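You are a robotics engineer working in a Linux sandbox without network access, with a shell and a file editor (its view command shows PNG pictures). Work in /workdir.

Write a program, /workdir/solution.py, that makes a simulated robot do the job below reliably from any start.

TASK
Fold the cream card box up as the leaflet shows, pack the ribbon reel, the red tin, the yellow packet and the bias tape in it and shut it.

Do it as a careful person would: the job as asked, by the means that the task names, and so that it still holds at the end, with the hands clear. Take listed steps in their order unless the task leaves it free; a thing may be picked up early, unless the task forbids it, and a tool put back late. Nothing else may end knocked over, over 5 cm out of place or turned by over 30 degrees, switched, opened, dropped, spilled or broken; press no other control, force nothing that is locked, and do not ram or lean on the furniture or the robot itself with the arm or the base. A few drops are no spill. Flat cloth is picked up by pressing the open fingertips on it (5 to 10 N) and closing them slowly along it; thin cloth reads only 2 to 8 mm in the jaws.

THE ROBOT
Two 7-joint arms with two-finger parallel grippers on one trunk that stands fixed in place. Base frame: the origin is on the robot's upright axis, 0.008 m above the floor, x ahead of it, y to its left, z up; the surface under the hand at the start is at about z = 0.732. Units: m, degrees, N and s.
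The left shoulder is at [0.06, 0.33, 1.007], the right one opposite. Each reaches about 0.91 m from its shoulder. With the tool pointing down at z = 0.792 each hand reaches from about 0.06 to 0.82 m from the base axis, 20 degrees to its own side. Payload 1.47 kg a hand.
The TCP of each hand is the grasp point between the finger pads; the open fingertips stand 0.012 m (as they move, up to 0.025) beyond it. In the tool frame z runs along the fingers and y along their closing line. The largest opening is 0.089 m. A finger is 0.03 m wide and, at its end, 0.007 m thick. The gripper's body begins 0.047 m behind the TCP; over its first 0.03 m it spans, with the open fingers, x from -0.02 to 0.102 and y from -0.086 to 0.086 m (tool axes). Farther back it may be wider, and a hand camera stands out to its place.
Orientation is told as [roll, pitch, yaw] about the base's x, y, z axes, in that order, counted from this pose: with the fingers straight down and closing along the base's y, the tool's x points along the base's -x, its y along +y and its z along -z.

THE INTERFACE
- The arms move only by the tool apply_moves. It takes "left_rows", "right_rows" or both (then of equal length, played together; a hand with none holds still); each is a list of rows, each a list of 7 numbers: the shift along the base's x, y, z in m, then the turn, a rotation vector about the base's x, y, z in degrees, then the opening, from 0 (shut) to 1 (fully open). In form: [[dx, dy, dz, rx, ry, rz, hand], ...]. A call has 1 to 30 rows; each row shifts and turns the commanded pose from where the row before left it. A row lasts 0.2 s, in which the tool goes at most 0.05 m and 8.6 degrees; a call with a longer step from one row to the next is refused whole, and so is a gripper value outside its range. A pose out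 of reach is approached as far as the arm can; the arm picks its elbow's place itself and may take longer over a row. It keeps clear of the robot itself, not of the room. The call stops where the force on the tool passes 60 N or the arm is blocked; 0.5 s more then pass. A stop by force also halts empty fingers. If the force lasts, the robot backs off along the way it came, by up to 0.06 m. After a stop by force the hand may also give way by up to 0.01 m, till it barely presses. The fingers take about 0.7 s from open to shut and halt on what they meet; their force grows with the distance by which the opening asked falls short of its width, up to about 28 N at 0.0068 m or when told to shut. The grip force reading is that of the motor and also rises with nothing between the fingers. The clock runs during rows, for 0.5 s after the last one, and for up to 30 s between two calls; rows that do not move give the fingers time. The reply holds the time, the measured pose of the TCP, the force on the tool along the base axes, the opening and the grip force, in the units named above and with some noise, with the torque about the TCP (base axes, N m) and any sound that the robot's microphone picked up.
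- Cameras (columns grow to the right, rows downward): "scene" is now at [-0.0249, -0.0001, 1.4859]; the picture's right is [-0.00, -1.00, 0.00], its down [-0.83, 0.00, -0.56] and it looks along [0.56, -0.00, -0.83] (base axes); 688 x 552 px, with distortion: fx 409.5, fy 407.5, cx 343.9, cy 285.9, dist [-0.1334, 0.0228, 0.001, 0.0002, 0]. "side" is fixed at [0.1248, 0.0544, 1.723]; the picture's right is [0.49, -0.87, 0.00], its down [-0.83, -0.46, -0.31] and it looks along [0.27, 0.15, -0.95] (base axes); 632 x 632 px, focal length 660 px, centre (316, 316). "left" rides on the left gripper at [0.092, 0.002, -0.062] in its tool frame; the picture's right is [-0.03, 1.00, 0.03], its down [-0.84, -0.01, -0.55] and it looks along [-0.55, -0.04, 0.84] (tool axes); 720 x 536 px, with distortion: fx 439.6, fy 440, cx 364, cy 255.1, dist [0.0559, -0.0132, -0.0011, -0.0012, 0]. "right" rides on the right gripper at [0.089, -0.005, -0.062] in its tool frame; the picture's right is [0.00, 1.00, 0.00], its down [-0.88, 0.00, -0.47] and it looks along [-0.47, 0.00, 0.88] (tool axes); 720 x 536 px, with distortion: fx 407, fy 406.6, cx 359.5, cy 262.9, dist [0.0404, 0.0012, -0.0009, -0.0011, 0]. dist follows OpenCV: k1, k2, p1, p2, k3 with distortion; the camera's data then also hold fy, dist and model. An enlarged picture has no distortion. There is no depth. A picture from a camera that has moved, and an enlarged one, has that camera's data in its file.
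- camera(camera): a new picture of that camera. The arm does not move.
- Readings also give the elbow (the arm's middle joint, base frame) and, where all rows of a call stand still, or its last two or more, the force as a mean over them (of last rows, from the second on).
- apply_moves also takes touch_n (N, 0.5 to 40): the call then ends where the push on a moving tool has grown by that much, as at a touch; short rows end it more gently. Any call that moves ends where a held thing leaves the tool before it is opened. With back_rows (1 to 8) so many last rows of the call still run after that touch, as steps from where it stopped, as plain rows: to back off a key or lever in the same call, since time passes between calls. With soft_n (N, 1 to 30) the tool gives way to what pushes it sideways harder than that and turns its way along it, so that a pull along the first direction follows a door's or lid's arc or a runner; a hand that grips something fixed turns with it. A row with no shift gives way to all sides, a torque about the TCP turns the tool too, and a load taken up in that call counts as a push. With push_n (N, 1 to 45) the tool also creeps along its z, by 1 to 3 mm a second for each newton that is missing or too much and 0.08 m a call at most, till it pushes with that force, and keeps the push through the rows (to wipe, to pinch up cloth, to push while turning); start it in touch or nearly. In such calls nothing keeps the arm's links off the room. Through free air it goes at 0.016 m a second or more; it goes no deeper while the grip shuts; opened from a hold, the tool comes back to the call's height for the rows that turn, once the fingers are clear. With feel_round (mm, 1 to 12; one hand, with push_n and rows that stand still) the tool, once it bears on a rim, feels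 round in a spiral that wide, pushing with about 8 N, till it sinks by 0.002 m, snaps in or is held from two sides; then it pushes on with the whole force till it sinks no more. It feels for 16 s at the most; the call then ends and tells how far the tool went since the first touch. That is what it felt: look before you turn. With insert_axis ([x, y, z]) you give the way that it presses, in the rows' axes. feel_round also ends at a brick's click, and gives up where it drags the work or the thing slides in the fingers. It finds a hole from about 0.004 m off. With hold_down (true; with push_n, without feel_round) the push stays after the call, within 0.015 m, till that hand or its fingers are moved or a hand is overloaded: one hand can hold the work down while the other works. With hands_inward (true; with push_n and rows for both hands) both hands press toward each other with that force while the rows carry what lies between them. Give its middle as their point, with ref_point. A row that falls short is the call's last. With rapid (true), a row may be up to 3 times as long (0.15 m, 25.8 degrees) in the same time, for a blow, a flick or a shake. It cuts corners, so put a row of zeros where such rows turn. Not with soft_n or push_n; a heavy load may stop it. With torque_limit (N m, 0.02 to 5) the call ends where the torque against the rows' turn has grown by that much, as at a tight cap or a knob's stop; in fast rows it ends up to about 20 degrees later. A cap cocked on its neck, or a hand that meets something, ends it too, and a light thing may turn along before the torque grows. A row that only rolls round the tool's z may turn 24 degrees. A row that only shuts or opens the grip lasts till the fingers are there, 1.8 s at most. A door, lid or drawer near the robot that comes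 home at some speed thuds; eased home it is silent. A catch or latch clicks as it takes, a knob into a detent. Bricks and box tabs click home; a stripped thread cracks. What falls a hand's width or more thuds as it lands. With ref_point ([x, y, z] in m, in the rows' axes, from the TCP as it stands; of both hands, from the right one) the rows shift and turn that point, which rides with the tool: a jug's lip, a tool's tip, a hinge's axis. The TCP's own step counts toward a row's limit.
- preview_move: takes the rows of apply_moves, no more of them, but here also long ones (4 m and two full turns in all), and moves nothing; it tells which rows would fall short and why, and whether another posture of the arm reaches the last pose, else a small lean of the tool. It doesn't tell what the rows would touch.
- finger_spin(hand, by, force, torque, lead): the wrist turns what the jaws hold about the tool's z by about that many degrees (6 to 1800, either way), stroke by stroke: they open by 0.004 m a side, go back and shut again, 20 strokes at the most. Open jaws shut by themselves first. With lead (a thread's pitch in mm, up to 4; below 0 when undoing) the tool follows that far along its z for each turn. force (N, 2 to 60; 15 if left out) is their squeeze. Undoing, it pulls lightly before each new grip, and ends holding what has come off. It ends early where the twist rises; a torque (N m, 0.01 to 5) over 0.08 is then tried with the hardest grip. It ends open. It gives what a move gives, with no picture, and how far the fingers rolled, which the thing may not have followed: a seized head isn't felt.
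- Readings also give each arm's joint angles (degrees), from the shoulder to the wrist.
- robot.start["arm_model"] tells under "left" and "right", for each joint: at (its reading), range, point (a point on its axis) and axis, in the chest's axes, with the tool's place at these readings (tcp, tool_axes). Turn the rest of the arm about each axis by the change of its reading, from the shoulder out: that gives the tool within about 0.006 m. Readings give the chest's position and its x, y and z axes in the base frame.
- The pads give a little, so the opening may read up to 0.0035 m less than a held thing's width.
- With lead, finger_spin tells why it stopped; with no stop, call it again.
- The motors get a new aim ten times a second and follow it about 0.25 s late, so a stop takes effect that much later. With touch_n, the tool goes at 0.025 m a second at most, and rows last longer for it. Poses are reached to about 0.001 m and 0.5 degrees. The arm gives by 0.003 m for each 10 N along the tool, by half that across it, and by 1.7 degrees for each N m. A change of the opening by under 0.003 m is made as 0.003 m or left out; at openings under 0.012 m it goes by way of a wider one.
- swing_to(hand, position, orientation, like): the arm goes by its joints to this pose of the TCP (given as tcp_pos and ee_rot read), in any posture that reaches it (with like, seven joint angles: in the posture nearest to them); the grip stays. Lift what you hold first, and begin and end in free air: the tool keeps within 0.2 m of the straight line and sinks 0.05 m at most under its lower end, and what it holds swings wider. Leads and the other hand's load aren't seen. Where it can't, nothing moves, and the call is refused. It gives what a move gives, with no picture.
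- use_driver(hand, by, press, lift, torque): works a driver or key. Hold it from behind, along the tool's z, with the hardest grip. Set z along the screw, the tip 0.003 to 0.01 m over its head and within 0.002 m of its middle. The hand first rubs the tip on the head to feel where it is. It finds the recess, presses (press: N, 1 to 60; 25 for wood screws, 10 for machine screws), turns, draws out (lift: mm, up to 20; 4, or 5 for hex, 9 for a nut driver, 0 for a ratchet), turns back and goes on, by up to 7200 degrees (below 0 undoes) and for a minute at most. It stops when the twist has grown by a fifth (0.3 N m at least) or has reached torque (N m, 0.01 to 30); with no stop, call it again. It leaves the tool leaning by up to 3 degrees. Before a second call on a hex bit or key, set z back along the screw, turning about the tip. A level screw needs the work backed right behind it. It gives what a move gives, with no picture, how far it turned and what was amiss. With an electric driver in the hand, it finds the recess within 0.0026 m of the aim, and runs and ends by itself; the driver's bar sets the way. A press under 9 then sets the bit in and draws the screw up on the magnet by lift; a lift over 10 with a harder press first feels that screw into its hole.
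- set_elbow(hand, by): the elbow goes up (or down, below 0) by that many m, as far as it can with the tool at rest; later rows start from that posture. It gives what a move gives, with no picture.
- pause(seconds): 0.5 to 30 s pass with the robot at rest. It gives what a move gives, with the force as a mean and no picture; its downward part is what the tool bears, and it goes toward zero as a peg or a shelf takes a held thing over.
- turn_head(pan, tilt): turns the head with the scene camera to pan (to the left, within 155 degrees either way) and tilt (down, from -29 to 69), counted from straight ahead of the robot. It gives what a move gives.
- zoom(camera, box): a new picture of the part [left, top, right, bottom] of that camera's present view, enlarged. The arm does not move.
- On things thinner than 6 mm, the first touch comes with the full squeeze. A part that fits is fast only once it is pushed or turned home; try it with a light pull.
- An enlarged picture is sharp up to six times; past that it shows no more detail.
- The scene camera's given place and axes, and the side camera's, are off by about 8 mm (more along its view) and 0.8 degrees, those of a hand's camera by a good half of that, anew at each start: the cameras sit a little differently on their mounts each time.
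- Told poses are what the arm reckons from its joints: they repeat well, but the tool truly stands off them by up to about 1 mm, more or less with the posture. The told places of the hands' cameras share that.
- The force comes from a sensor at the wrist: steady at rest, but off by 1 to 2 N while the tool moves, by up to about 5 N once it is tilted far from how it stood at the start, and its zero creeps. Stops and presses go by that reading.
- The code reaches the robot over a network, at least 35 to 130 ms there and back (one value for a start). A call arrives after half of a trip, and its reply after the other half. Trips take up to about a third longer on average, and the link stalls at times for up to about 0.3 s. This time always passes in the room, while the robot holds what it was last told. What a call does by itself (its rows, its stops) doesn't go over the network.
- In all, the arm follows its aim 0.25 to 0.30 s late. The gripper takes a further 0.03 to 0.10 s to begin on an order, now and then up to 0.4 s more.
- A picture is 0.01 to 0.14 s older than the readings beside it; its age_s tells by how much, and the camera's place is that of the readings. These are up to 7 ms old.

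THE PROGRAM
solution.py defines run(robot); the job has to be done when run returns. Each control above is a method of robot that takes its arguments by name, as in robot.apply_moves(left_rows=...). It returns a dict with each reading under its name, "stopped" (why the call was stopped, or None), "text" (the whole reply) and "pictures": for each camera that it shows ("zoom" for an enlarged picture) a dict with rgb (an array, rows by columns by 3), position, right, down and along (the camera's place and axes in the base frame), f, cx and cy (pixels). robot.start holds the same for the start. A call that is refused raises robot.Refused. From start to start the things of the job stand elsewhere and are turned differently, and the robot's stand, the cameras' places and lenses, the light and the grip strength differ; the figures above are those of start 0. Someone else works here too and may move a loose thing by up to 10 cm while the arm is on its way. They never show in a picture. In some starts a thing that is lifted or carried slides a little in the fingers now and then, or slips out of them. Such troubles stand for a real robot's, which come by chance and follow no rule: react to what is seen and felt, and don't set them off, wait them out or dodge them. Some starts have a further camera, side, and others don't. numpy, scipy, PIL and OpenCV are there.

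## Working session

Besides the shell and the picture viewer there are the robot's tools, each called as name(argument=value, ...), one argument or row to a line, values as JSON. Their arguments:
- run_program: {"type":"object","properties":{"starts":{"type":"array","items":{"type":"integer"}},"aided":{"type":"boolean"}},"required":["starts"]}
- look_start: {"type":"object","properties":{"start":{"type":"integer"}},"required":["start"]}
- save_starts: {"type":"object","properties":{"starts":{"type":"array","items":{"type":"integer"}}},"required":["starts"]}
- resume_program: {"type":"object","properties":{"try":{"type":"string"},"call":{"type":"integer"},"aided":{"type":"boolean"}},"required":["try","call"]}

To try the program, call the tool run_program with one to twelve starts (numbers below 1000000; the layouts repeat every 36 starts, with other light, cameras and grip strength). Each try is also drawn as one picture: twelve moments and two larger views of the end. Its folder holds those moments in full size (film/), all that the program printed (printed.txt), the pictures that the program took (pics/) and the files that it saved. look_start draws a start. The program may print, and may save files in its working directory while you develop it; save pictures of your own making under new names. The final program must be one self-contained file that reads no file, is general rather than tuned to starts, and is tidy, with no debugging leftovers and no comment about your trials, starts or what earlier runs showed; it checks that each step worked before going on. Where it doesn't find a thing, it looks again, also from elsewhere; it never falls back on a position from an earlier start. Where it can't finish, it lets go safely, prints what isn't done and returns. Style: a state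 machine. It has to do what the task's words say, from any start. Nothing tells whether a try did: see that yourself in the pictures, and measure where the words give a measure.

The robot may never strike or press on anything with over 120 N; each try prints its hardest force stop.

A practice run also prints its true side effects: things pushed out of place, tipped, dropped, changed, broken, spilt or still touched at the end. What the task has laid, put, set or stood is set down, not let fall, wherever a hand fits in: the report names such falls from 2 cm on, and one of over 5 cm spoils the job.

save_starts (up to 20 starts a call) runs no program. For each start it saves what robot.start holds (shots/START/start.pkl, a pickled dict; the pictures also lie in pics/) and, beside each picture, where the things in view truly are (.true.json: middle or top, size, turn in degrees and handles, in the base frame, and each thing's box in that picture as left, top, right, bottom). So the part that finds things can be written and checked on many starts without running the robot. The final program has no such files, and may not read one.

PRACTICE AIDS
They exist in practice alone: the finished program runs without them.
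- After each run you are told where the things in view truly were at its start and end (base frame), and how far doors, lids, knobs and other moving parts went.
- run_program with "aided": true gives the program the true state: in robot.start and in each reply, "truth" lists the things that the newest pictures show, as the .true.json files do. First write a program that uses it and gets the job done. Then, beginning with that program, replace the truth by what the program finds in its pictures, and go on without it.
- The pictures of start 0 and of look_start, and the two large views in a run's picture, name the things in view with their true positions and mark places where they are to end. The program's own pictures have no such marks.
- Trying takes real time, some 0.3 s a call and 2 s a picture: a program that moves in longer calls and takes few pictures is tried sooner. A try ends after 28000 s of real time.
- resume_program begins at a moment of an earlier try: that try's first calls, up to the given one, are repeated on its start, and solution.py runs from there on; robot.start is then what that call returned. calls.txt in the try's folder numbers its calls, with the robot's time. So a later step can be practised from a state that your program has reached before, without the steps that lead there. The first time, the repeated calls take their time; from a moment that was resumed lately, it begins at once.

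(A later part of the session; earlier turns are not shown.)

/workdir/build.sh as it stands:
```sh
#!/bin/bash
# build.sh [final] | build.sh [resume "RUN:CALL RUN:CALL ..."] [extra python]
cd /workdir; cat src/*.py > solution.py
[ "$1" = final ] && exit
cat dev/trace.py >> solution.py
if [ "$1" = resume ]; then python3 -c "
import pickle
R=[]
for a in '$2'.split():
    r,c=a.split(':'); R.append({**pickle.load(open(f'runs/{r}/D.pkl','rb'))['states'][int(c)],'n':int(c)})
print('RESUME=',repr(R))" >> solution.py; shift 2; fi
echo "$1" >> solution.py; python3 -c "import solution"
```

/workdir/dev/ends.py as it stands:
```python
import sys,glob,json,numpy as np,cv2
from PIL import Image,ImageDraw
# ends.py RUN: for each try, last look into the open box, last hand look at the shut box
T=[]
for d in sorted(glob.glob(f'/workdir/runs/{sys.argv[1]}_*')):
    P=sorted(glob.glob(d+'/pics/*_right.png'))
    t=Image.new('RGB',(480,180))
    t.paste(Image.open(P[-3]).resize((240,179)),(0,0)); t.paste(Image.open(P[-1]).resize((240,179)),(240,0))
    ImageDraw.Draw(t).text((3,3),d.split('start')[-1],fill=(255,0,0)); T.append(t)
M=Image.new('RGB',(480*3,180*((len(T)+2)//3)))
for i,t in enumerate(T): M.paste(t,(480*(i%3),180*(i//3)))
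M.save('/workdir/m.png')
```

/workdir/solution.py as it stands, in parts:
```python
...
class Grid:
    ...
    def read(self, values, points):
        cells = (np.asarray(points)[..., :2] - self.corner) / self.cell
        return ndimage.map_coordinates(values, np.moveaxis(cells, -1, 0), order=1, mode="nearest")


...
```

run_program(
  starts=[1171,1174,1186,1183,1190,1188],
  aided=true,
)

```text
start 1171: the program ran to its end; ended at 876 s after 456 calls; force stops 0; side effects: red tin was let fall 2 cm into its place; yellow packet was let fall 4 cm into its place; picture: runs/192_start1171/film.png
truly, at the start (base frame, m): cream card box middle [0.439, 0.161, 0.742], turned 6.0 degrees; ribbon reel middle [0.43, -0.151, 0.751], turned 91.0 degrees; cream card box inside top [0.439, 0.163, 0.744], turned 6.0 degrees; red tin middle [0.376, -0.062, 0.75], turned -77.0 degrees; yellow packet middle [0.511, -0.095, 0.75], turned -133.0 degrees; bias tape middle [0.622, -0.059, 0.75], turned -65.0 degrees; cream card box back wall middle [0.428, 0.269, 0.742], turned to -0.0 degrees (shut 90.0, open 0.0); cream card box inner wall middle [0.457, -0.005, 0.742], turned to -0.0 degrees (shut 90.0, open 0.0); cream card box left side middle [0.327, 0.15, 0.742], turned to -0.0 degrees (shut 90.0, open 0.0); cream card box left back ear middle [0.316, 0.257, 0.742], turned to 0.0 degrees (shut 90.0, open 0.0); cream card box right side middle [0.552, 0.173, 0.742], turned to -0.0 degrees (shut 90.0, open 0.0); cream card box wall top middle [0.454, 0.024, 0.742], turned to -0.0 degrees (shut 90.0, open 0.0); cream card box right back ear middle [0.541, 0.28, 0.742], turned to 0.0 degrees (shut 90.0, open 0.0); cream card box front wall middle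 [0.451, 0.053, 0.742], turned to -0.0 degrees (shut 90.0, open 0.0); cream card box lid middle [0.418, 0.371, 0.742], turned to 0.0 degrees (shut 90.0, open 0.0); cream card box left front ear middle [0.338, 0.043, 0.742], turned to -0.0 degrees (shut 90.0, open 0.0)
truly, at the end (base frame, m): cream card box middle [0.441, 0.044, 0.742], turned 8.0 degrees; ribbon reel middle [0.461, 0.073, 0.754], turned 95.0 degrees; cream card box inside top [0.441, 0.045, 0.744], turned 8.0 degrees; red tin middle [0.4, -0.002, 0.753], turned -145.0 degrees; yellow packet middle [0.484, 0.018, 0.753], turned 99.0 degrees; bias tape middle [0.394, 0.073, 0.753], turned -82.0 degrees; cream card box left back ear middle [0.373, 0.113, 0.769], turned to 89.7 degrees (shut 90.0, open 0.0)
truly, parts that move: cream card box back wall turns from 90 (shut) to 0 (open) degrees: -0 at the start, -0.1 to 90.6 on the way, 87.1 at the end; cream card box inner wall turns from 90 (shut) to 0 (open) degrees: -0 at the start, -0 to 126.6 on the way, 97 at the end; cream card box left side turns from 90 (shut) to 0 (open) degrees: -0 at the start, -0 to 149.3 on the way, 89.4 at the end; cream card box left back ear turns from 90 (shut) to 0 (open) degrees: 0 at the start, -38.4 to 172 on the way, 89.7 at the end; cream card box right side turns from 90 (shut) to 0 (open) degrees: -0 at the start, -0 to 150.4 on the way, 89.6 at the end; cream card box wall top turns from 90 (shut) to 0 (open) degrees: -0 at the start, -0 to 85 on the way, 82.2 at the end; cream card box right back ear turns from 90 (shut) to 0 (open) degrees: 0 at the start, -42.5 to 171.1 on the way, 89.4 at the end; cream card box front wall turns from 90 (shut) to 0 (open) degrees: -0 at the start, -0 to 90.6 on the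 way, 89.5 at the end

start 1174: the program ran to its end; ended at 1000 s after 530 calls; force stops 0; side effects: none; picture: runs/192_start1174/film.png
truly, at the start (base frame, m): cream card box middle [0.445, 0.124, 0.734], turned -7.0 degrees; ribbon reel middle [0.332, -0.173, 0.742], turned -69.0 degrees; cream card box inside top [0.445, 0.126, 0.736], turned -7.0 degrees; red tin middle [0.593, -0.119, 0.741], turned 35.0 degrees; yellow packet middle [0.392, -0.145, 0.741], turned -53.0 degrees; bias tape middle [0.491, -0.148, 0.741], turned -74.0 degrees; cream card box front wall middle [0.432, 0.016, 0.734], turned to -0.0 degrees (shut 90.0, open 0.0); cream card box right side middle [0.557, 0.111, 0.734], turned to -0.0 degrees (shut 90.0, open 0.0); cream card box wall top middle [0.429, -0.013, 0.734], turned to -0.0 degrees (shut 90.0, open 0.0); cream card box right front ear middle [0.545, 0.004, 0.734], turned to -0.0 degrees (shut 90.0, open 0.0); cream card box left side middle [0.332, 0.137, 0.734], turned to -0.0 degrees (shut 90.0, open 0.0); cream card box back wall middle [0.457, 0.231, 0.734], turned to -0.0 degrees (shut 90.0, open 0.0); cream card box inner wall middle [0.426, -0.043, 0.734], turned to -0.0 degrees (shut 90.0, open 0.0); cream card box left front ear middle [0.32, 0.03, 0.734], turned to -0.0 degrees (shut 90.0, open 0.0); cream card box right back ear middle [0.569, 0.218, 0.734], turned to 0.0 degrees (shut 90.0, open 0.0); cream card box left back ear middle [0.345, 0.244, 0.734], turned to 0.0 degrees (shut 90.0, open 0.0)
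truly, at the end (base frame, m): cream card box middle [0.449, 0.065, 0.734], turned 5.0 degrees; ribbon reel middle [0.508, 0.026, 0.745], turned -141.0 degrees; cream card box inside top [0.449, 0.066, 0.736], turned 5.0 degrees; red tin middle [0.411, 0.102, 0.744], turned 25.0 degrees; yellow packet middle [0.483, 0.108, 0.744], turned -85.0 degrees; bias tape middle [0.416, 0.039, 0.744], turned -85.0 degrees; cream card box wall top middle [0.456, -0.014, 0.787], turned to 84.1 degrees (shut 90.0, open 0.0); cream card box front wall middle [0.456, -0.017, 0.761], turned to 89.5 degrees (shut 90.0, open 0.0); cream card box inner wall middle [0.455, -0.01, 0.762], turned to 96.1 degrees (shut 90.0, open 0.0); cream card box lid flap middle [0.455, -0.006, 0.758], turned to 83.8 degrees (shut 90.0, open 0.0); cream card box left front ear middle [0.399, -0.018, 0.761], turned to 89.6 degrees (shut 90.0, open 0.0); cream card box right front ear middle [0.513, -0.009, 0.761], turned to 89.6 degrees (shut 90.0, open 0.0); cream card box lid middle [0.449, 0.072, 0.784], turned to 94.7 degrees (shut 90.0, open 0.0); cream card box left lid wing middle [0.367, 0.063, 0.763], turned to 89.0 degrees (shut 90.0, open 0.0); cream card box right lid wing middle [0.532, 0.076, 0.763], turned to 88.1 degrees (shut 90.0, open 0.0); cream card box left side middle [0.363, 0.058, 0.761], turned to 89.7 degrees (shut 90.0, open 0.0)
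truly, parts that move: cream card box front wall turns from 90 (shut) to 0 (open) degrees: -0 at the start, -0 to 90.6 on the way, 89.5 at the end; cream card box right side turns from 90 (shut) to 0 (open) degrees: -0 at the start, -0 to 150.2 on the way, 89.7 at the end; cream card box wall top turns from 90 (shut) to 0 (open) degrees: -0 at the start, -0 to 88.1 on the way, 84.1 at the end; cream card box right front ear turns from 90 (shut) to 0 (open) degrees: -0 at the start, -41.5 to 170.2 on the way, 89.6 at the end; cream card box left side turns from 90 (shut) to 0 (open) degrees: -0 at the start, -0 to 146.8 on the way, 89.7 at the end; cream card box back wall turns from 90 (shut) to 0 (open) degrees: -0 at the start, -0.1 to 90.5 on the way, 87.3 at the end; cream card box inner wall turns from 90 (shut) to 0 (open) degrees: -0 at the start, -0 to 119.1 on the way, 96.1 at the end; cream card box left front ear turns from 90 (shut) to 0 (open) degrees: -0 at the start, -27.9 to 172 on the way, 89.6 at the end

start 1186: the program ran to its end; ended at 934 s after 488 calls; force stops 0; side effects: yellow packet was let fall 3 cm into its place; picture: runs/192_start1186/film.png
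truly, at the start (base frame, m): cream card box middle [0.413, 0.151, 0.733], turned 13.0 degrees; ribbon reel middle [0.53, -0.082, 0.742], turned -133.0 degrees; cream card box inside top [0.413, 0.153, 0.734], turned 13.0 degrees; red tin middle [0.357, -0.206, 0.74], turned -50.0 degrees; yellow packet middle [0.478, -0.18, 0.74], turned -26.0 degrees; bias tape middle [0.282, -0.149, 0.741], turned 116.0 degrees; cream card box front wall middle [0.437, 0.046, 0.733], turned to -0.0 degrees (shut 90.0, open 0.0); cream card box right side middle [0.523, 0.176, 0.733], turned to -0.0 degrees (shut 90.0, open 0.0); cream card box wall top middle [0.443, 0.016, 0.733], turned to -0.0 degrees (shut 90.0, open 0.0); cream card box right front ear middle [0.547, 0.071, 0.733], turned to -0.0 degrees (shut 90.0, open 0.0); cream card box inner wall middle [0.45, -0.012, 0.733], turned to -0.0 degrees (shut 90.0, open 0.0); cream card box left side middle [0.303, 0.126, 0.733], turned to -0.0 degrees (shut 90.0, open 0.0); cream card box back wall middle [0.389, 0.257, 0.733], turned to -0.0 degrees (shut 90.0, open 0.0); cream card box left front ear middle [0.326, 0.021, 0.733], turned to -0.0 degrees (shut 90.0, open 0.0); cream card box right back ear middle [0.5, 0.281, 0.733], turned to 0.0 degrees (shut 90.0, open 0.0); cream card box left back ear middle [0.279, 0.231, 0.733], turned to 0.0 degrees (shut 90.0, open 0.0)
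truly, at the end (base frame, m): cream card box middle [0.463, 0.052, 0.733], turned 14.0 degrees; ribbon reel middle [0.484, 0.09, 0.745], turned -149.0 degrees; cream card box inside top [0.463, 0.054, 0.734], turned 14.0 degrees; red tin middle [0.427, 0.005, 0.743], turned -67.0 degrees; yellow packet middle [0.506, 0.027, 0.743], turned 10.0 degrees; bias tape middle [0.416, 0.075, 0.744], turned 104.0 degrees
truly, parts that move: cream card box front wall turns from 90 (shut) to 0 (open) degrees: -0 at the start, -0 to 90.7 on the way, 89.5 at the end; cream card box right side turns from 90 (shut) to 0 (open) degrees: -0 at the start, -0 to 148.7 on the way, 89.7 at the end; cream card box wall top turns from 90 (shut) to 0 (open) degrees: -0 at the start, -0 to 86.7 on the way, 83.2 at the end; cream card box right front ear turns from 90 (shut) to 0 (open) degrees: -0 at the start, -35.6 to 171.7 on the way, 89.6 at the end; cream card box inner wall turns from 90 (shut) to 0 (open) degrees: -0 at the start, -0 to 128 on the way, 95.9 at the end; cream card box left side turns from 90 (shut) to 0 (open) degrees: -0 at the start, -0 to 148.3 on the way, 89.4 at the end; cream card box back wall turns from 90 (shut) to 0 (open) degrees: -0 at the start, -0.1 to 90.5 on the way, 87.1 at the end; cream card box left front ear turns from 90 (shut) to 0 (open) degrees: -0 at the start, -34.3 to 172 on the way, 89.6 at the end

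start 1183: the program ran to its end; ended at 1010 s after 525 calls; force stops 0; side effects: none; picture: runs/192_start1183/film.png
truly, at the start (base frame, m): cream card box middle [0.474, 0.109, 0.739], turned 11.0 degrees; ribbon reel middle [0.457, -0.121, 0.748], turned 83.0 degrees; cream card box inside top [0.474, 0.111, 0.741], turned 11.0 degrees; red tin middle [0.577, -0.229, 0.747], turned -110.0 degrees; yellow packet middle [0.48, -0.236, 0.747], turned -163.0 degrees; bias tape middle [0.345, -0.244, 0.747], turned -7.0 degrees; cream card box back wall middle [0.453, 0.215, 0.739], turned to -0.0 degrees (shut 90.0, open 0.0); cream card box left side middle [0.363, 0.087, 0.739], turned to -0.0 degrees (shut 90.0, open 0.0); cream card box left back ear middle [0.342, 0.192, 0.739], turned to 0.0 degrees (shut 90.0, open 0.0); cream card box front wall middle [0.496, 0.003, 0.739], turned to -0.0 degrees (shut 90.0, open 0.0); cream card box right side middle [0.585, 0.132, 0.739], turned to -0.0 degrees (shut 90.0, open 0.0); cream card box left front ear middle [0.385, -0.018, 0.739], turned to -0.0 degrees (shut 90.0, open 0.0); cream card box right back ear middle [0.564, 0.237, 0.739], turned to 0.0 degrees (shut 90.0, open 0.0); cream card box wall top middle [0.501, -0.026, 0.739], turned to -0.0 degrees (shut 90.0, open 0.0); cream card box right front ear middle [0.606, 0.026, 0.739], turned to -0.0 degrees (shut 90.0, open 0.0); cream card box lid middle [0.432, 0.316, 0.739], turned to -0.0 degrees (shut 90.0, open 0.0)
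truly, at the end (base frame, m): cream card box middle [0.442, 0.047, 0.739], turned 5.0 degrees; ribbon reel middle [0.468, 0.076, 0.751], turned 43.0 degrees; cream card box inside top [0.442, 0.049, 0.741], turned 5.0 degrees; red tin middle [0.402, 0.082, 0.75], turned -116.0 degrees; yellow packet middle [0.48, 0.018, 0.75], turned -85.0 degrees; bias tape middle [0.405, 0.018, 0.75], turned -85.0 degrees; cream card box left back ear middle [0.378, 0.121, 0.766], turned to 89.5 degrees (shut 90.0, open 0.0)
truly, parts that move: cream card box back wall turns from 90 (shut) to 0 (open) degrees: -0 at the start, -0.1 to 90.5 on the way, 87.1 at the end; cream card box left side turns from 90 (shut) to 0 (open) degrees: -0 at the start, -0 to 149.6 on the way, 89.5 at the end; cream card box left back ear turns from 90 (shut) to 0 (open) degrees: 0 at the start, -39.9 to 172 on the way, 89.5 at the end; cream card box front wall turns from 90 (shut) to 0 (open) degrees: -0 at the start, -0 to 90.6 on the way, 89.5 at the end; cream card box right side turns from 90 (shut) to 0 (open) degrees: -0 at the start, -0 to 150 on the way, 90 at the end; cream card box left front ear turns from 90 (shut) to 0 (open) degrees: -0 at the start, -39.9 to 172 on the way, 89.6 at the end; cream card box right back ear turns from 90 (shut) to 0 (open) degrees: 0 at the start, -40.7 to 172 on the way, 89.4 at the end; cream card box wall top turns from 90 (shut) to 0 (open) degrees: -0 at the start, -0 to 87.5 on the way, 84.1 at the end

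start 1190: the program ran to its end; ended at 968 s after 480 calls; force stops 0; side effects: ribbon reel was let fall 4 cm into its place; picture: runs/192_start1190/film.png
truly, at the start (base frame, m): cream card box middle [0.477, 0.15, 0.741], turned -21.0 degrees; ribbon reel middle [0.411, -0.101, 0.75], turned -56.0 degrees; cream card box inside top [0.478, 0.152, 0.743], turned -21.0 degrees; red tin middle [0.637, -0.136, 0.749], turned -115.0 degrees; yellow packet middle [0.664, -0.063, 0.748], turned -173.0 degrees; bias tape middle [0.553, -0.077, 0.749], turned -84.0 degrees; cream card box left side middle [0.371, 0.19, 0.741], turned to -0.0 degrees (shut 90.0, open 0.0); cream card box front wall middle [0.439, 0.049, 0.741], turned to -0.0 degrees (shut 90.0, open 0.0); cream card box left front ear middle [0.333, 0.09, 0.741], turned to -0.0 degrees (shut 90.0, open 0.0); cream card box back wall middle [0.515, 0.251, 0.741], turned to -0.0 degrees (shut 90.0, open 0.0); cream card box wall top middle [0.428, 0.021, 0.741], turned to -0.0 degrees (shut 90.0, open 0.0); cream card box left back ear middle [0.409, 0.291, 0.741], turned to 0.0 degrees (shut 90.0, open 0.0); cream card box right side middle [0.583, 0.11, 0.741], turned to -0.0 degrees (shut 90.0, open 0.0); cream card box inner wall middle [0.418, -0.007, 0.741], turned to -0.0 degrees (shut 90.0, open 0.0); cream card box right front ear middle [0.545, 0.009, 0.741], turned to -0.0 degrees (shut 90.0, open 0.0); cream card box right back ear middle [0.621, 0.211, 0.741], turned to 0.0 degrees (shut 90.0, open 0.0)
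truly, at the end (base frame, m): cream card box middle [0.409, 0.05, 0.741], turned -3.0 degrees; ribbon reel middle [0.36, 0.008, 0.753], turned -87.0 degrees; cream card box inside top [0.409, 0.051, 0.743], turned -3.0 degrees; red tin middle [0.374, 0.09, 0.752], turned -133.0 degrees; yellow packet middle [0.44, 0.017, 0.751], turned 88.0 degrees; bias tape middle [0.449, 0.084, 0.752], turned -93.0 degrees; cream card box left back ear middle [0.355, 0.131, 0.768], turned to 89.5 degrees (shut 90.0, open 0.0); cream card box back wall middle [0.413, 0.132, 0.768], turned to 87.7 degrees (shut 90.0, open 0.0)
truly, parts that move: cream card box left side turns from 90 (shut) to 0 (open) degrees: -0 at the start, -0 to 149.8 on the way, 89.9 at the end; cream card box front wall turns from 90 (shut) to 0 (open) degrees: -0 at the start, -0 to 90.6 on the way, 89.6 at the end; cream card box left front ear turns from 90 (shut) to 0 (open) degrees: -0 at the start, -40.7 to 172 on the way, 89.6 at the end; cream card box back wall turns from 90 (shut) to 0 (open) degrees: -0 at the start, -0.1 to 90.5 on the way, 87.7 at the end; cream card box wall top turns from 90 (shut) to 0 (open) degrees: -0 at the start, -0 to 85.8 on the way, 80 at the end; cream card box left back ear turns from 90 (shut) to 0 (open) degrees: 0 at the start, -40.6 to 172 on the way, 89.5 at the end; cream card box right side turns from 90 (shut) to 0 (open) degrees: -0 at the start, -0 to 147.2 on the way, 89.5 at the end; cream card box inner wall turns from 90 (shut) to 0 (open) degrees: -0 at the start, -0 to 127.9 on the way, 99.5 at the end

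start 1188: the program ran to its end; ended at 786 s after 392 calls; force stops 0; side effects: bias tape was let fall 4 cm into its place; picture: runs/192_start1188/film.png
truly, at the start (base frame, m): cream card box middle [0.425, 0.212, 0.734], turned 13.0 degrees; ribbon reel middle [0.315, 0.028, 0.741], turned 18.0 degrees; cream card box inside top [0.425, 0.214, 0.735], turned 13.0 degrees; red tin middle [0.535, -0.102, 0.741], turned 76.0 degrees; yellow packet middle [0.322, -0.1, 0.741], turned 95.0 degrees; bias tape middle [0.414, -0.05, 0.741], turned 48.0 degrees; cream card box right side middle [0.536, 0.237, 0.734], turned to -0.0 degrees (shut 90.0, open 0.0); cream card box back wall middle [0.401, 0.318, 0.734], turned to -0.0 degrees (shut 90.0, open 0.0); cream card box right back ear middle [0.512, 0.342, 0.734], turned to 0.0 degrees (shut 90.0, open 0.0); cream card box front wall middle [0.449, 0.107, 0.734], turned to -0.0 degrees (shut 90.0, open 0.0); cream card box right front ear middle [0.559, 0.132, 0.734], turned to -0.0 degrees (shut 90.0, open 0.0); cream card box left side middle [0.315, 0.187, 0.734], turned to -0.0 degrees (shut 90.0, open 0.0); cream card box wall top middle [0.456, 0.077, 0.734], turned to -0.0 degrees (shut 90.0, open 0.0); cream card box left back ear middle [0.291, 0.292, 0.734], turned to 0.0 degrees (shut 90.0, open 0.0); cream card box lid middle [0.378, 0.418, 0.734], turned to 0.0 degrees (shut 90.0, open 0.0); leaflet middle [0.743, 0.195, 0.865], turned -99.0 degrees
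truly, at the end (base frame, m): cream card box middle [0.434, 0.042, 0.734], turned 4.0 degrees; ribbon reel middle [0.463, 0.077, 0.744], turned -7.0 degrees; cream card box inside top [0.434, 0.043, 0.735], turned 4.0 degrees; red tin middle [0.396, 0.08, 0.744], turned 50.0 degrees; yellow packet middle [0.474, 0.015, 0.744], turned 94.0 degrees; bias tape middle [0.38, 0.003, 0.744], turned 95.0 degrees; cream card box left back ear middle [0.372, 0.116, 0.76], turned to 89.5 degrees (shut 90.0, open 0.0)
truly, parts that move: cream card box right side turns from 90 (shut) to 0 (open) degrees: -0 at the start, -0 to 150.9 on the way, 90.7 at the end; cream card box back wall turns from 90 (shut) to 0 (open) degrees: -0 at the start, -0.1 to 90.5 on the way, 87 at the end; cream card box right back ear turns from 90 (shut) to 0 (open) degrees: 0 at the start, -44.3 to 172 on the way, 89.5 at the end; cream card box front wall turns from 90 (shut) to 0 (open) degrees: -0 at the start, -0 to 90.7 on the way, 89.6 at the end; cream card box right front ear turns from 90 (shut) to 0 (open) degrees: -0 at the start, -44.4 to 172 on the way, 89.6 at the end; cream card box left side turns from 90 (shut) to 0 (open) degrees: -0 at the start, -0 to 151.9 on the way, 90.8 at the end; cream card box wall top turns from 90 (shut) to 0 (open) degrees: -0 at the start, -0.4 to 84.9 on the way, 80.5 at the end; cream card box left back ear turns from 90 (shut) to 0 (open) degrees: 0 at the start, -48.5 to 170.9 on the way, 89.5 at the end
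```

```bash
cd /workdir; for s in 1171 1174 1186 1183 1190 1188; do echo "--- $s"; sed -n '/TEST let go/,$p' runs/192_start$s/log.txt | grep "Setback\|nudge\|middle\|Not done\|The box is\|Error" | sed 's/Setback in packing the items//' | cut -c1-130 | head -16; grep "# items" runs/192_start$s/log.txt | grep -v "^  # items *$" | tail -1; done
```

```text
--- 1171
: TEST let go red tin at -48,-38.
  # middle red tin -48,-38,21 true ('-45,-37,12', 0)
: TEST let go yellow packet at 58,-38.
  # middle yellow packet 52,-38,21 true ('56,-39,12', 0)
411 nudge:1725  r(53.4,-36.8,28.2) w0.0 F(-0.4,-0.1,-0.1)
412 nudge:1727  r(53.3,-37.0,20.8) w0.0 F(-0.7,-0.4,0.0) !touch
413 nudge:1729  r(39.3,-27.2,21.0) w0.0 F(0.8,-0.8,2.7)
The box is folded, packed and shut.
  # items  reel(24,28|50x50 e1) tin(-47,-38|43x43 e2) packet(38,-24|59x41 e7) tape(-42,36|72x35 e1)
--- 1174
: TEST let go ribbon reel at 58,-46.
  # middle ribbon reel 57,-45,23 true ('58,-46,12', 0)
274 nudge:1725  r(50.3,-42.2,27.9) w0.0 F(-0.6,-0.9,0.0)
275 nudge:1727  r(50.9,-42.4,21.9) w0.0 F(-0.1,-0.7,0.0) box(1.3,0.3,0.4,0.0) !touch
276 nudge:1729  r(36.8,-31.3,22.1) w0.0 F(0.3,-1.3,4.9) box(-7.1,8.0,-0.6,0.0)
: TEST let go bias tape at -20,-104.
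  # middle bias tape -23,-107,8 true ('-21,-108,8', 0)
  # middle bias tape -27,-167,7 true ('-26,-168,8', 0)
Setback in shutting the lid: the lid does not go down.
Setback in shutting the lid: the lid does not go down.
Setback in shutting the lid: the fingers slide off the front wall.
Setback in shutting the lid: the fingers slide off the front wall.
Setback in shutting the lid: the fingers slide off the front wall.
Not done: shutting the lid.
  # items  reel(57,-45|53x53 e2) tin(-35,41|44x44 e2) packet(36,40|60x39 e1) tape(-35,-20|64x33 e3)
--- 1186
: TEST let go red tin at -59,-46.
  # middle red tin -59,-46,28 true ('-59,-47,12', 0)
: the fingers met something beside the red tin.
  # middle red tin -59,-46,28 true ('-60,-47,12', 0)
: the fingers met something beside the red tin.
347 nudge:1725  r(-51.1,-42.4,27.5) w0.0 F(-0.5,0.0,-0.2)
348 nudge:1727  r(-51.1,-42.4,20.1) w0.0 F(-0.5,-0.2,-0.1) !touch
349 nudge:1729  r(-36.9,-30.9,20.4) w0.0 F(-1.4,-1.5,4.1)
: the yellow packet is not in the fingers.
  # middle yellow packet -138,-200,11 true ('-137,-202,9', 0)
: TEST let go yellow packet at 50,-46.
  # middle yellow packet 49,-43,19 true ('50,-45,12', 0)
442 nudge:1725  r(46.5,-37.7,27.9) w0.0 F(-0.9,-0.5,0.0)
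443 nudge:1727  r(46.6,-37.6,21.3) w0.0 F(-0.4,-0.1,0.8) !touch
444 nudge:1729  r(32.1,-27.2,21.2) w0.0 F(0.8,-0.7,3.0)
The box is folded, packed and shut.
  # items  reel(30,34|51x51 e3) tin(-47,-35|45x45 e1) packet(35,-31|59x32 e4) tape(-41,35|70x35 e2)
--- 1183
: TEST let go yellow packet at 10,-106.
  # middle yellow packet 9,-111,11 true ('11,-111,9', 0)
  # middle yellow packet 5,-163,12 true ('7,-163,9', 0)
: TEST let go yellow packet at 0,-47.
  # middle yellow packet -2,-45,15 true ('1,-45,12', 0)
  # middle yellow packet 18,-161,10 true ('19,-162,9', 0)
The box is folded, packed and shut.
  # items  reel(29,30|51x51 e2) tin(-36,41|44x44 e3) packet(36,-29|52x35 e4) tape(-38,-22|65x33 e3)
--- 1190
: TEST let go ribbon reel at -52,-42.
  # middle ribbon reel -47,-45,25 true ('-47,-45,13', 0)
: the fingers met something beside the ribbon reel.
  # middle ribbon reel -47,-45,25 true ('-47,-44,13', 0)
: the fingers met something beside the ribbon reel.
332 nudge:1725  r(-41.6,-41.2,27.7) w0.0 F(-0.7,-0.2,0.3)
333 nudge:1727  r(-41.3,-40.4,24.5) w0.0 F(-0.6,-0.0,0.2) !touch
334 nudge:1729  r(-29.9,-29.0,24.4) w0.0 F(-1.0,-0.9,3.3) box(1.4,2.5,0.2,0.0)
: TEST let go yellow packet at 40,-35.
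  # middle yellow packet 39,-36,19 true ('39,-35,11', 0)
Setback in shutting the lid: the lid does not go down.
The box is folded, packed and shut.
  # items  reel(-48,-43|52x52 e1) tin(-36,40|46x46 e1) packet(32,-27|55x40 e1) tape(38,40|59x32 e2)
--- 1188
: TEST let go bias tape at -63,-37.
  # middle bias tape -56,-35,22 true ('-57,-35,12', 0)
The box is folded, packed and shut.
  # items  reel(31,35|47x47 e2) tin(-35,41|48x48 e1) packet(38,-27|58x42 e4)
```

```bash
cd /workdir && python3 dev/ends.py 192; for s in 1174 1190; do grep "press_lid\|^END" runs/192_start$s/log.txt | cut -c1-160; done; grep "press_lid" runs/192_start1183/log.txt
```

```text
395 press_lid:1829  r(4.0,-46.8,69.8) w0.0 F(-3.5,-3.1,26.8) Wr=90 box(5.1,-3.1,-0.0,0.0)
432 press_lid:1829  r(3.6,-47.5,67.3) w0.0 F(-2.7,-3.2,20.9) box(4.5,7.3,0.2,0.0)
END Sr=90 Sl=90 EFr=90 EFl=90 EBr=89 EBl=89 F=90 T=84 I=96 B=87 L=95 Wr=88 Wl=89 Fl=84
431 press_lid:1829  r(1.4,-50.0,68.9) w0.0 F(-7.6,-10.9,34.1) L=88 Fl=90
475 press_lid:1829  r(-0.2,-49.8,53.2) w0.0 F(-0.3,-0.6,1.1) L=94 Fl=86
END Sr=90 Sl=90 EFr=90 EFl=90 EBr=90 EBl=90 F=90 T=80 I=100 B=88 L=94 Wr=90 Wl=91 Fl=86
520 press_lid:1829  r(-0.4,-50.2,54.0) w0.0 F(1.2,0.2,0.8) L=93 Fl=86
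```

View /workdir/m.png

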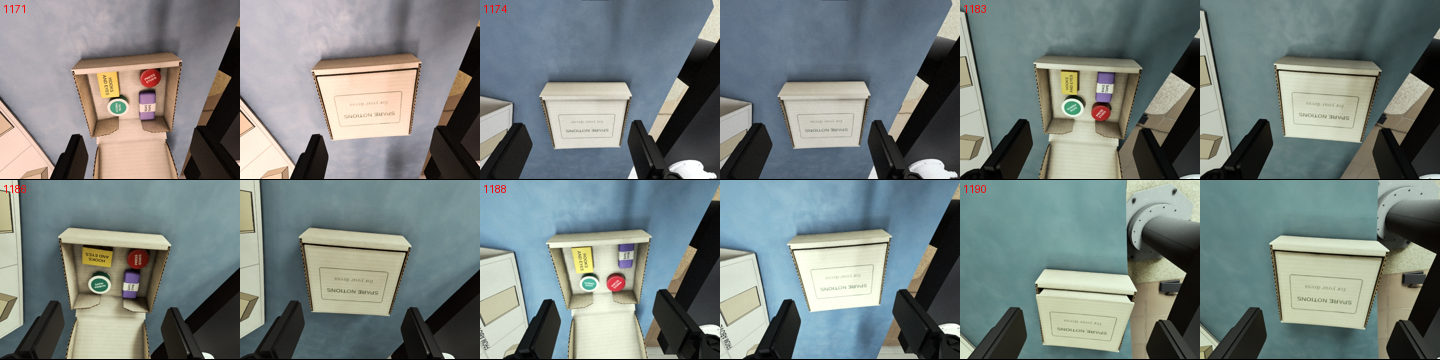

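```bash
cd /workdir && ./build.sh final && python3 -c "import solution" && awk 'length>120' solution.py | wc -l && cp solution.py bak/final_v10.py && cp -r src bak/src193 && python3 - <<'E'
import ast,re,collections
s=open('solution.py').read(); t=ast.parse(s)
defs=[n.name for n in ast.walk(t) if isinstance(n,(ast.FunctionDef,ast.ClassDef))]
print([d for d in defs if len(re.findall(r'\b'+d+r'\b',s))<2])
E
```

```text
0
['place_blank', 'back_ears', 'front_ears', 'front_wall', 'inner_wall', 'place_tray', 'back_wall']
```

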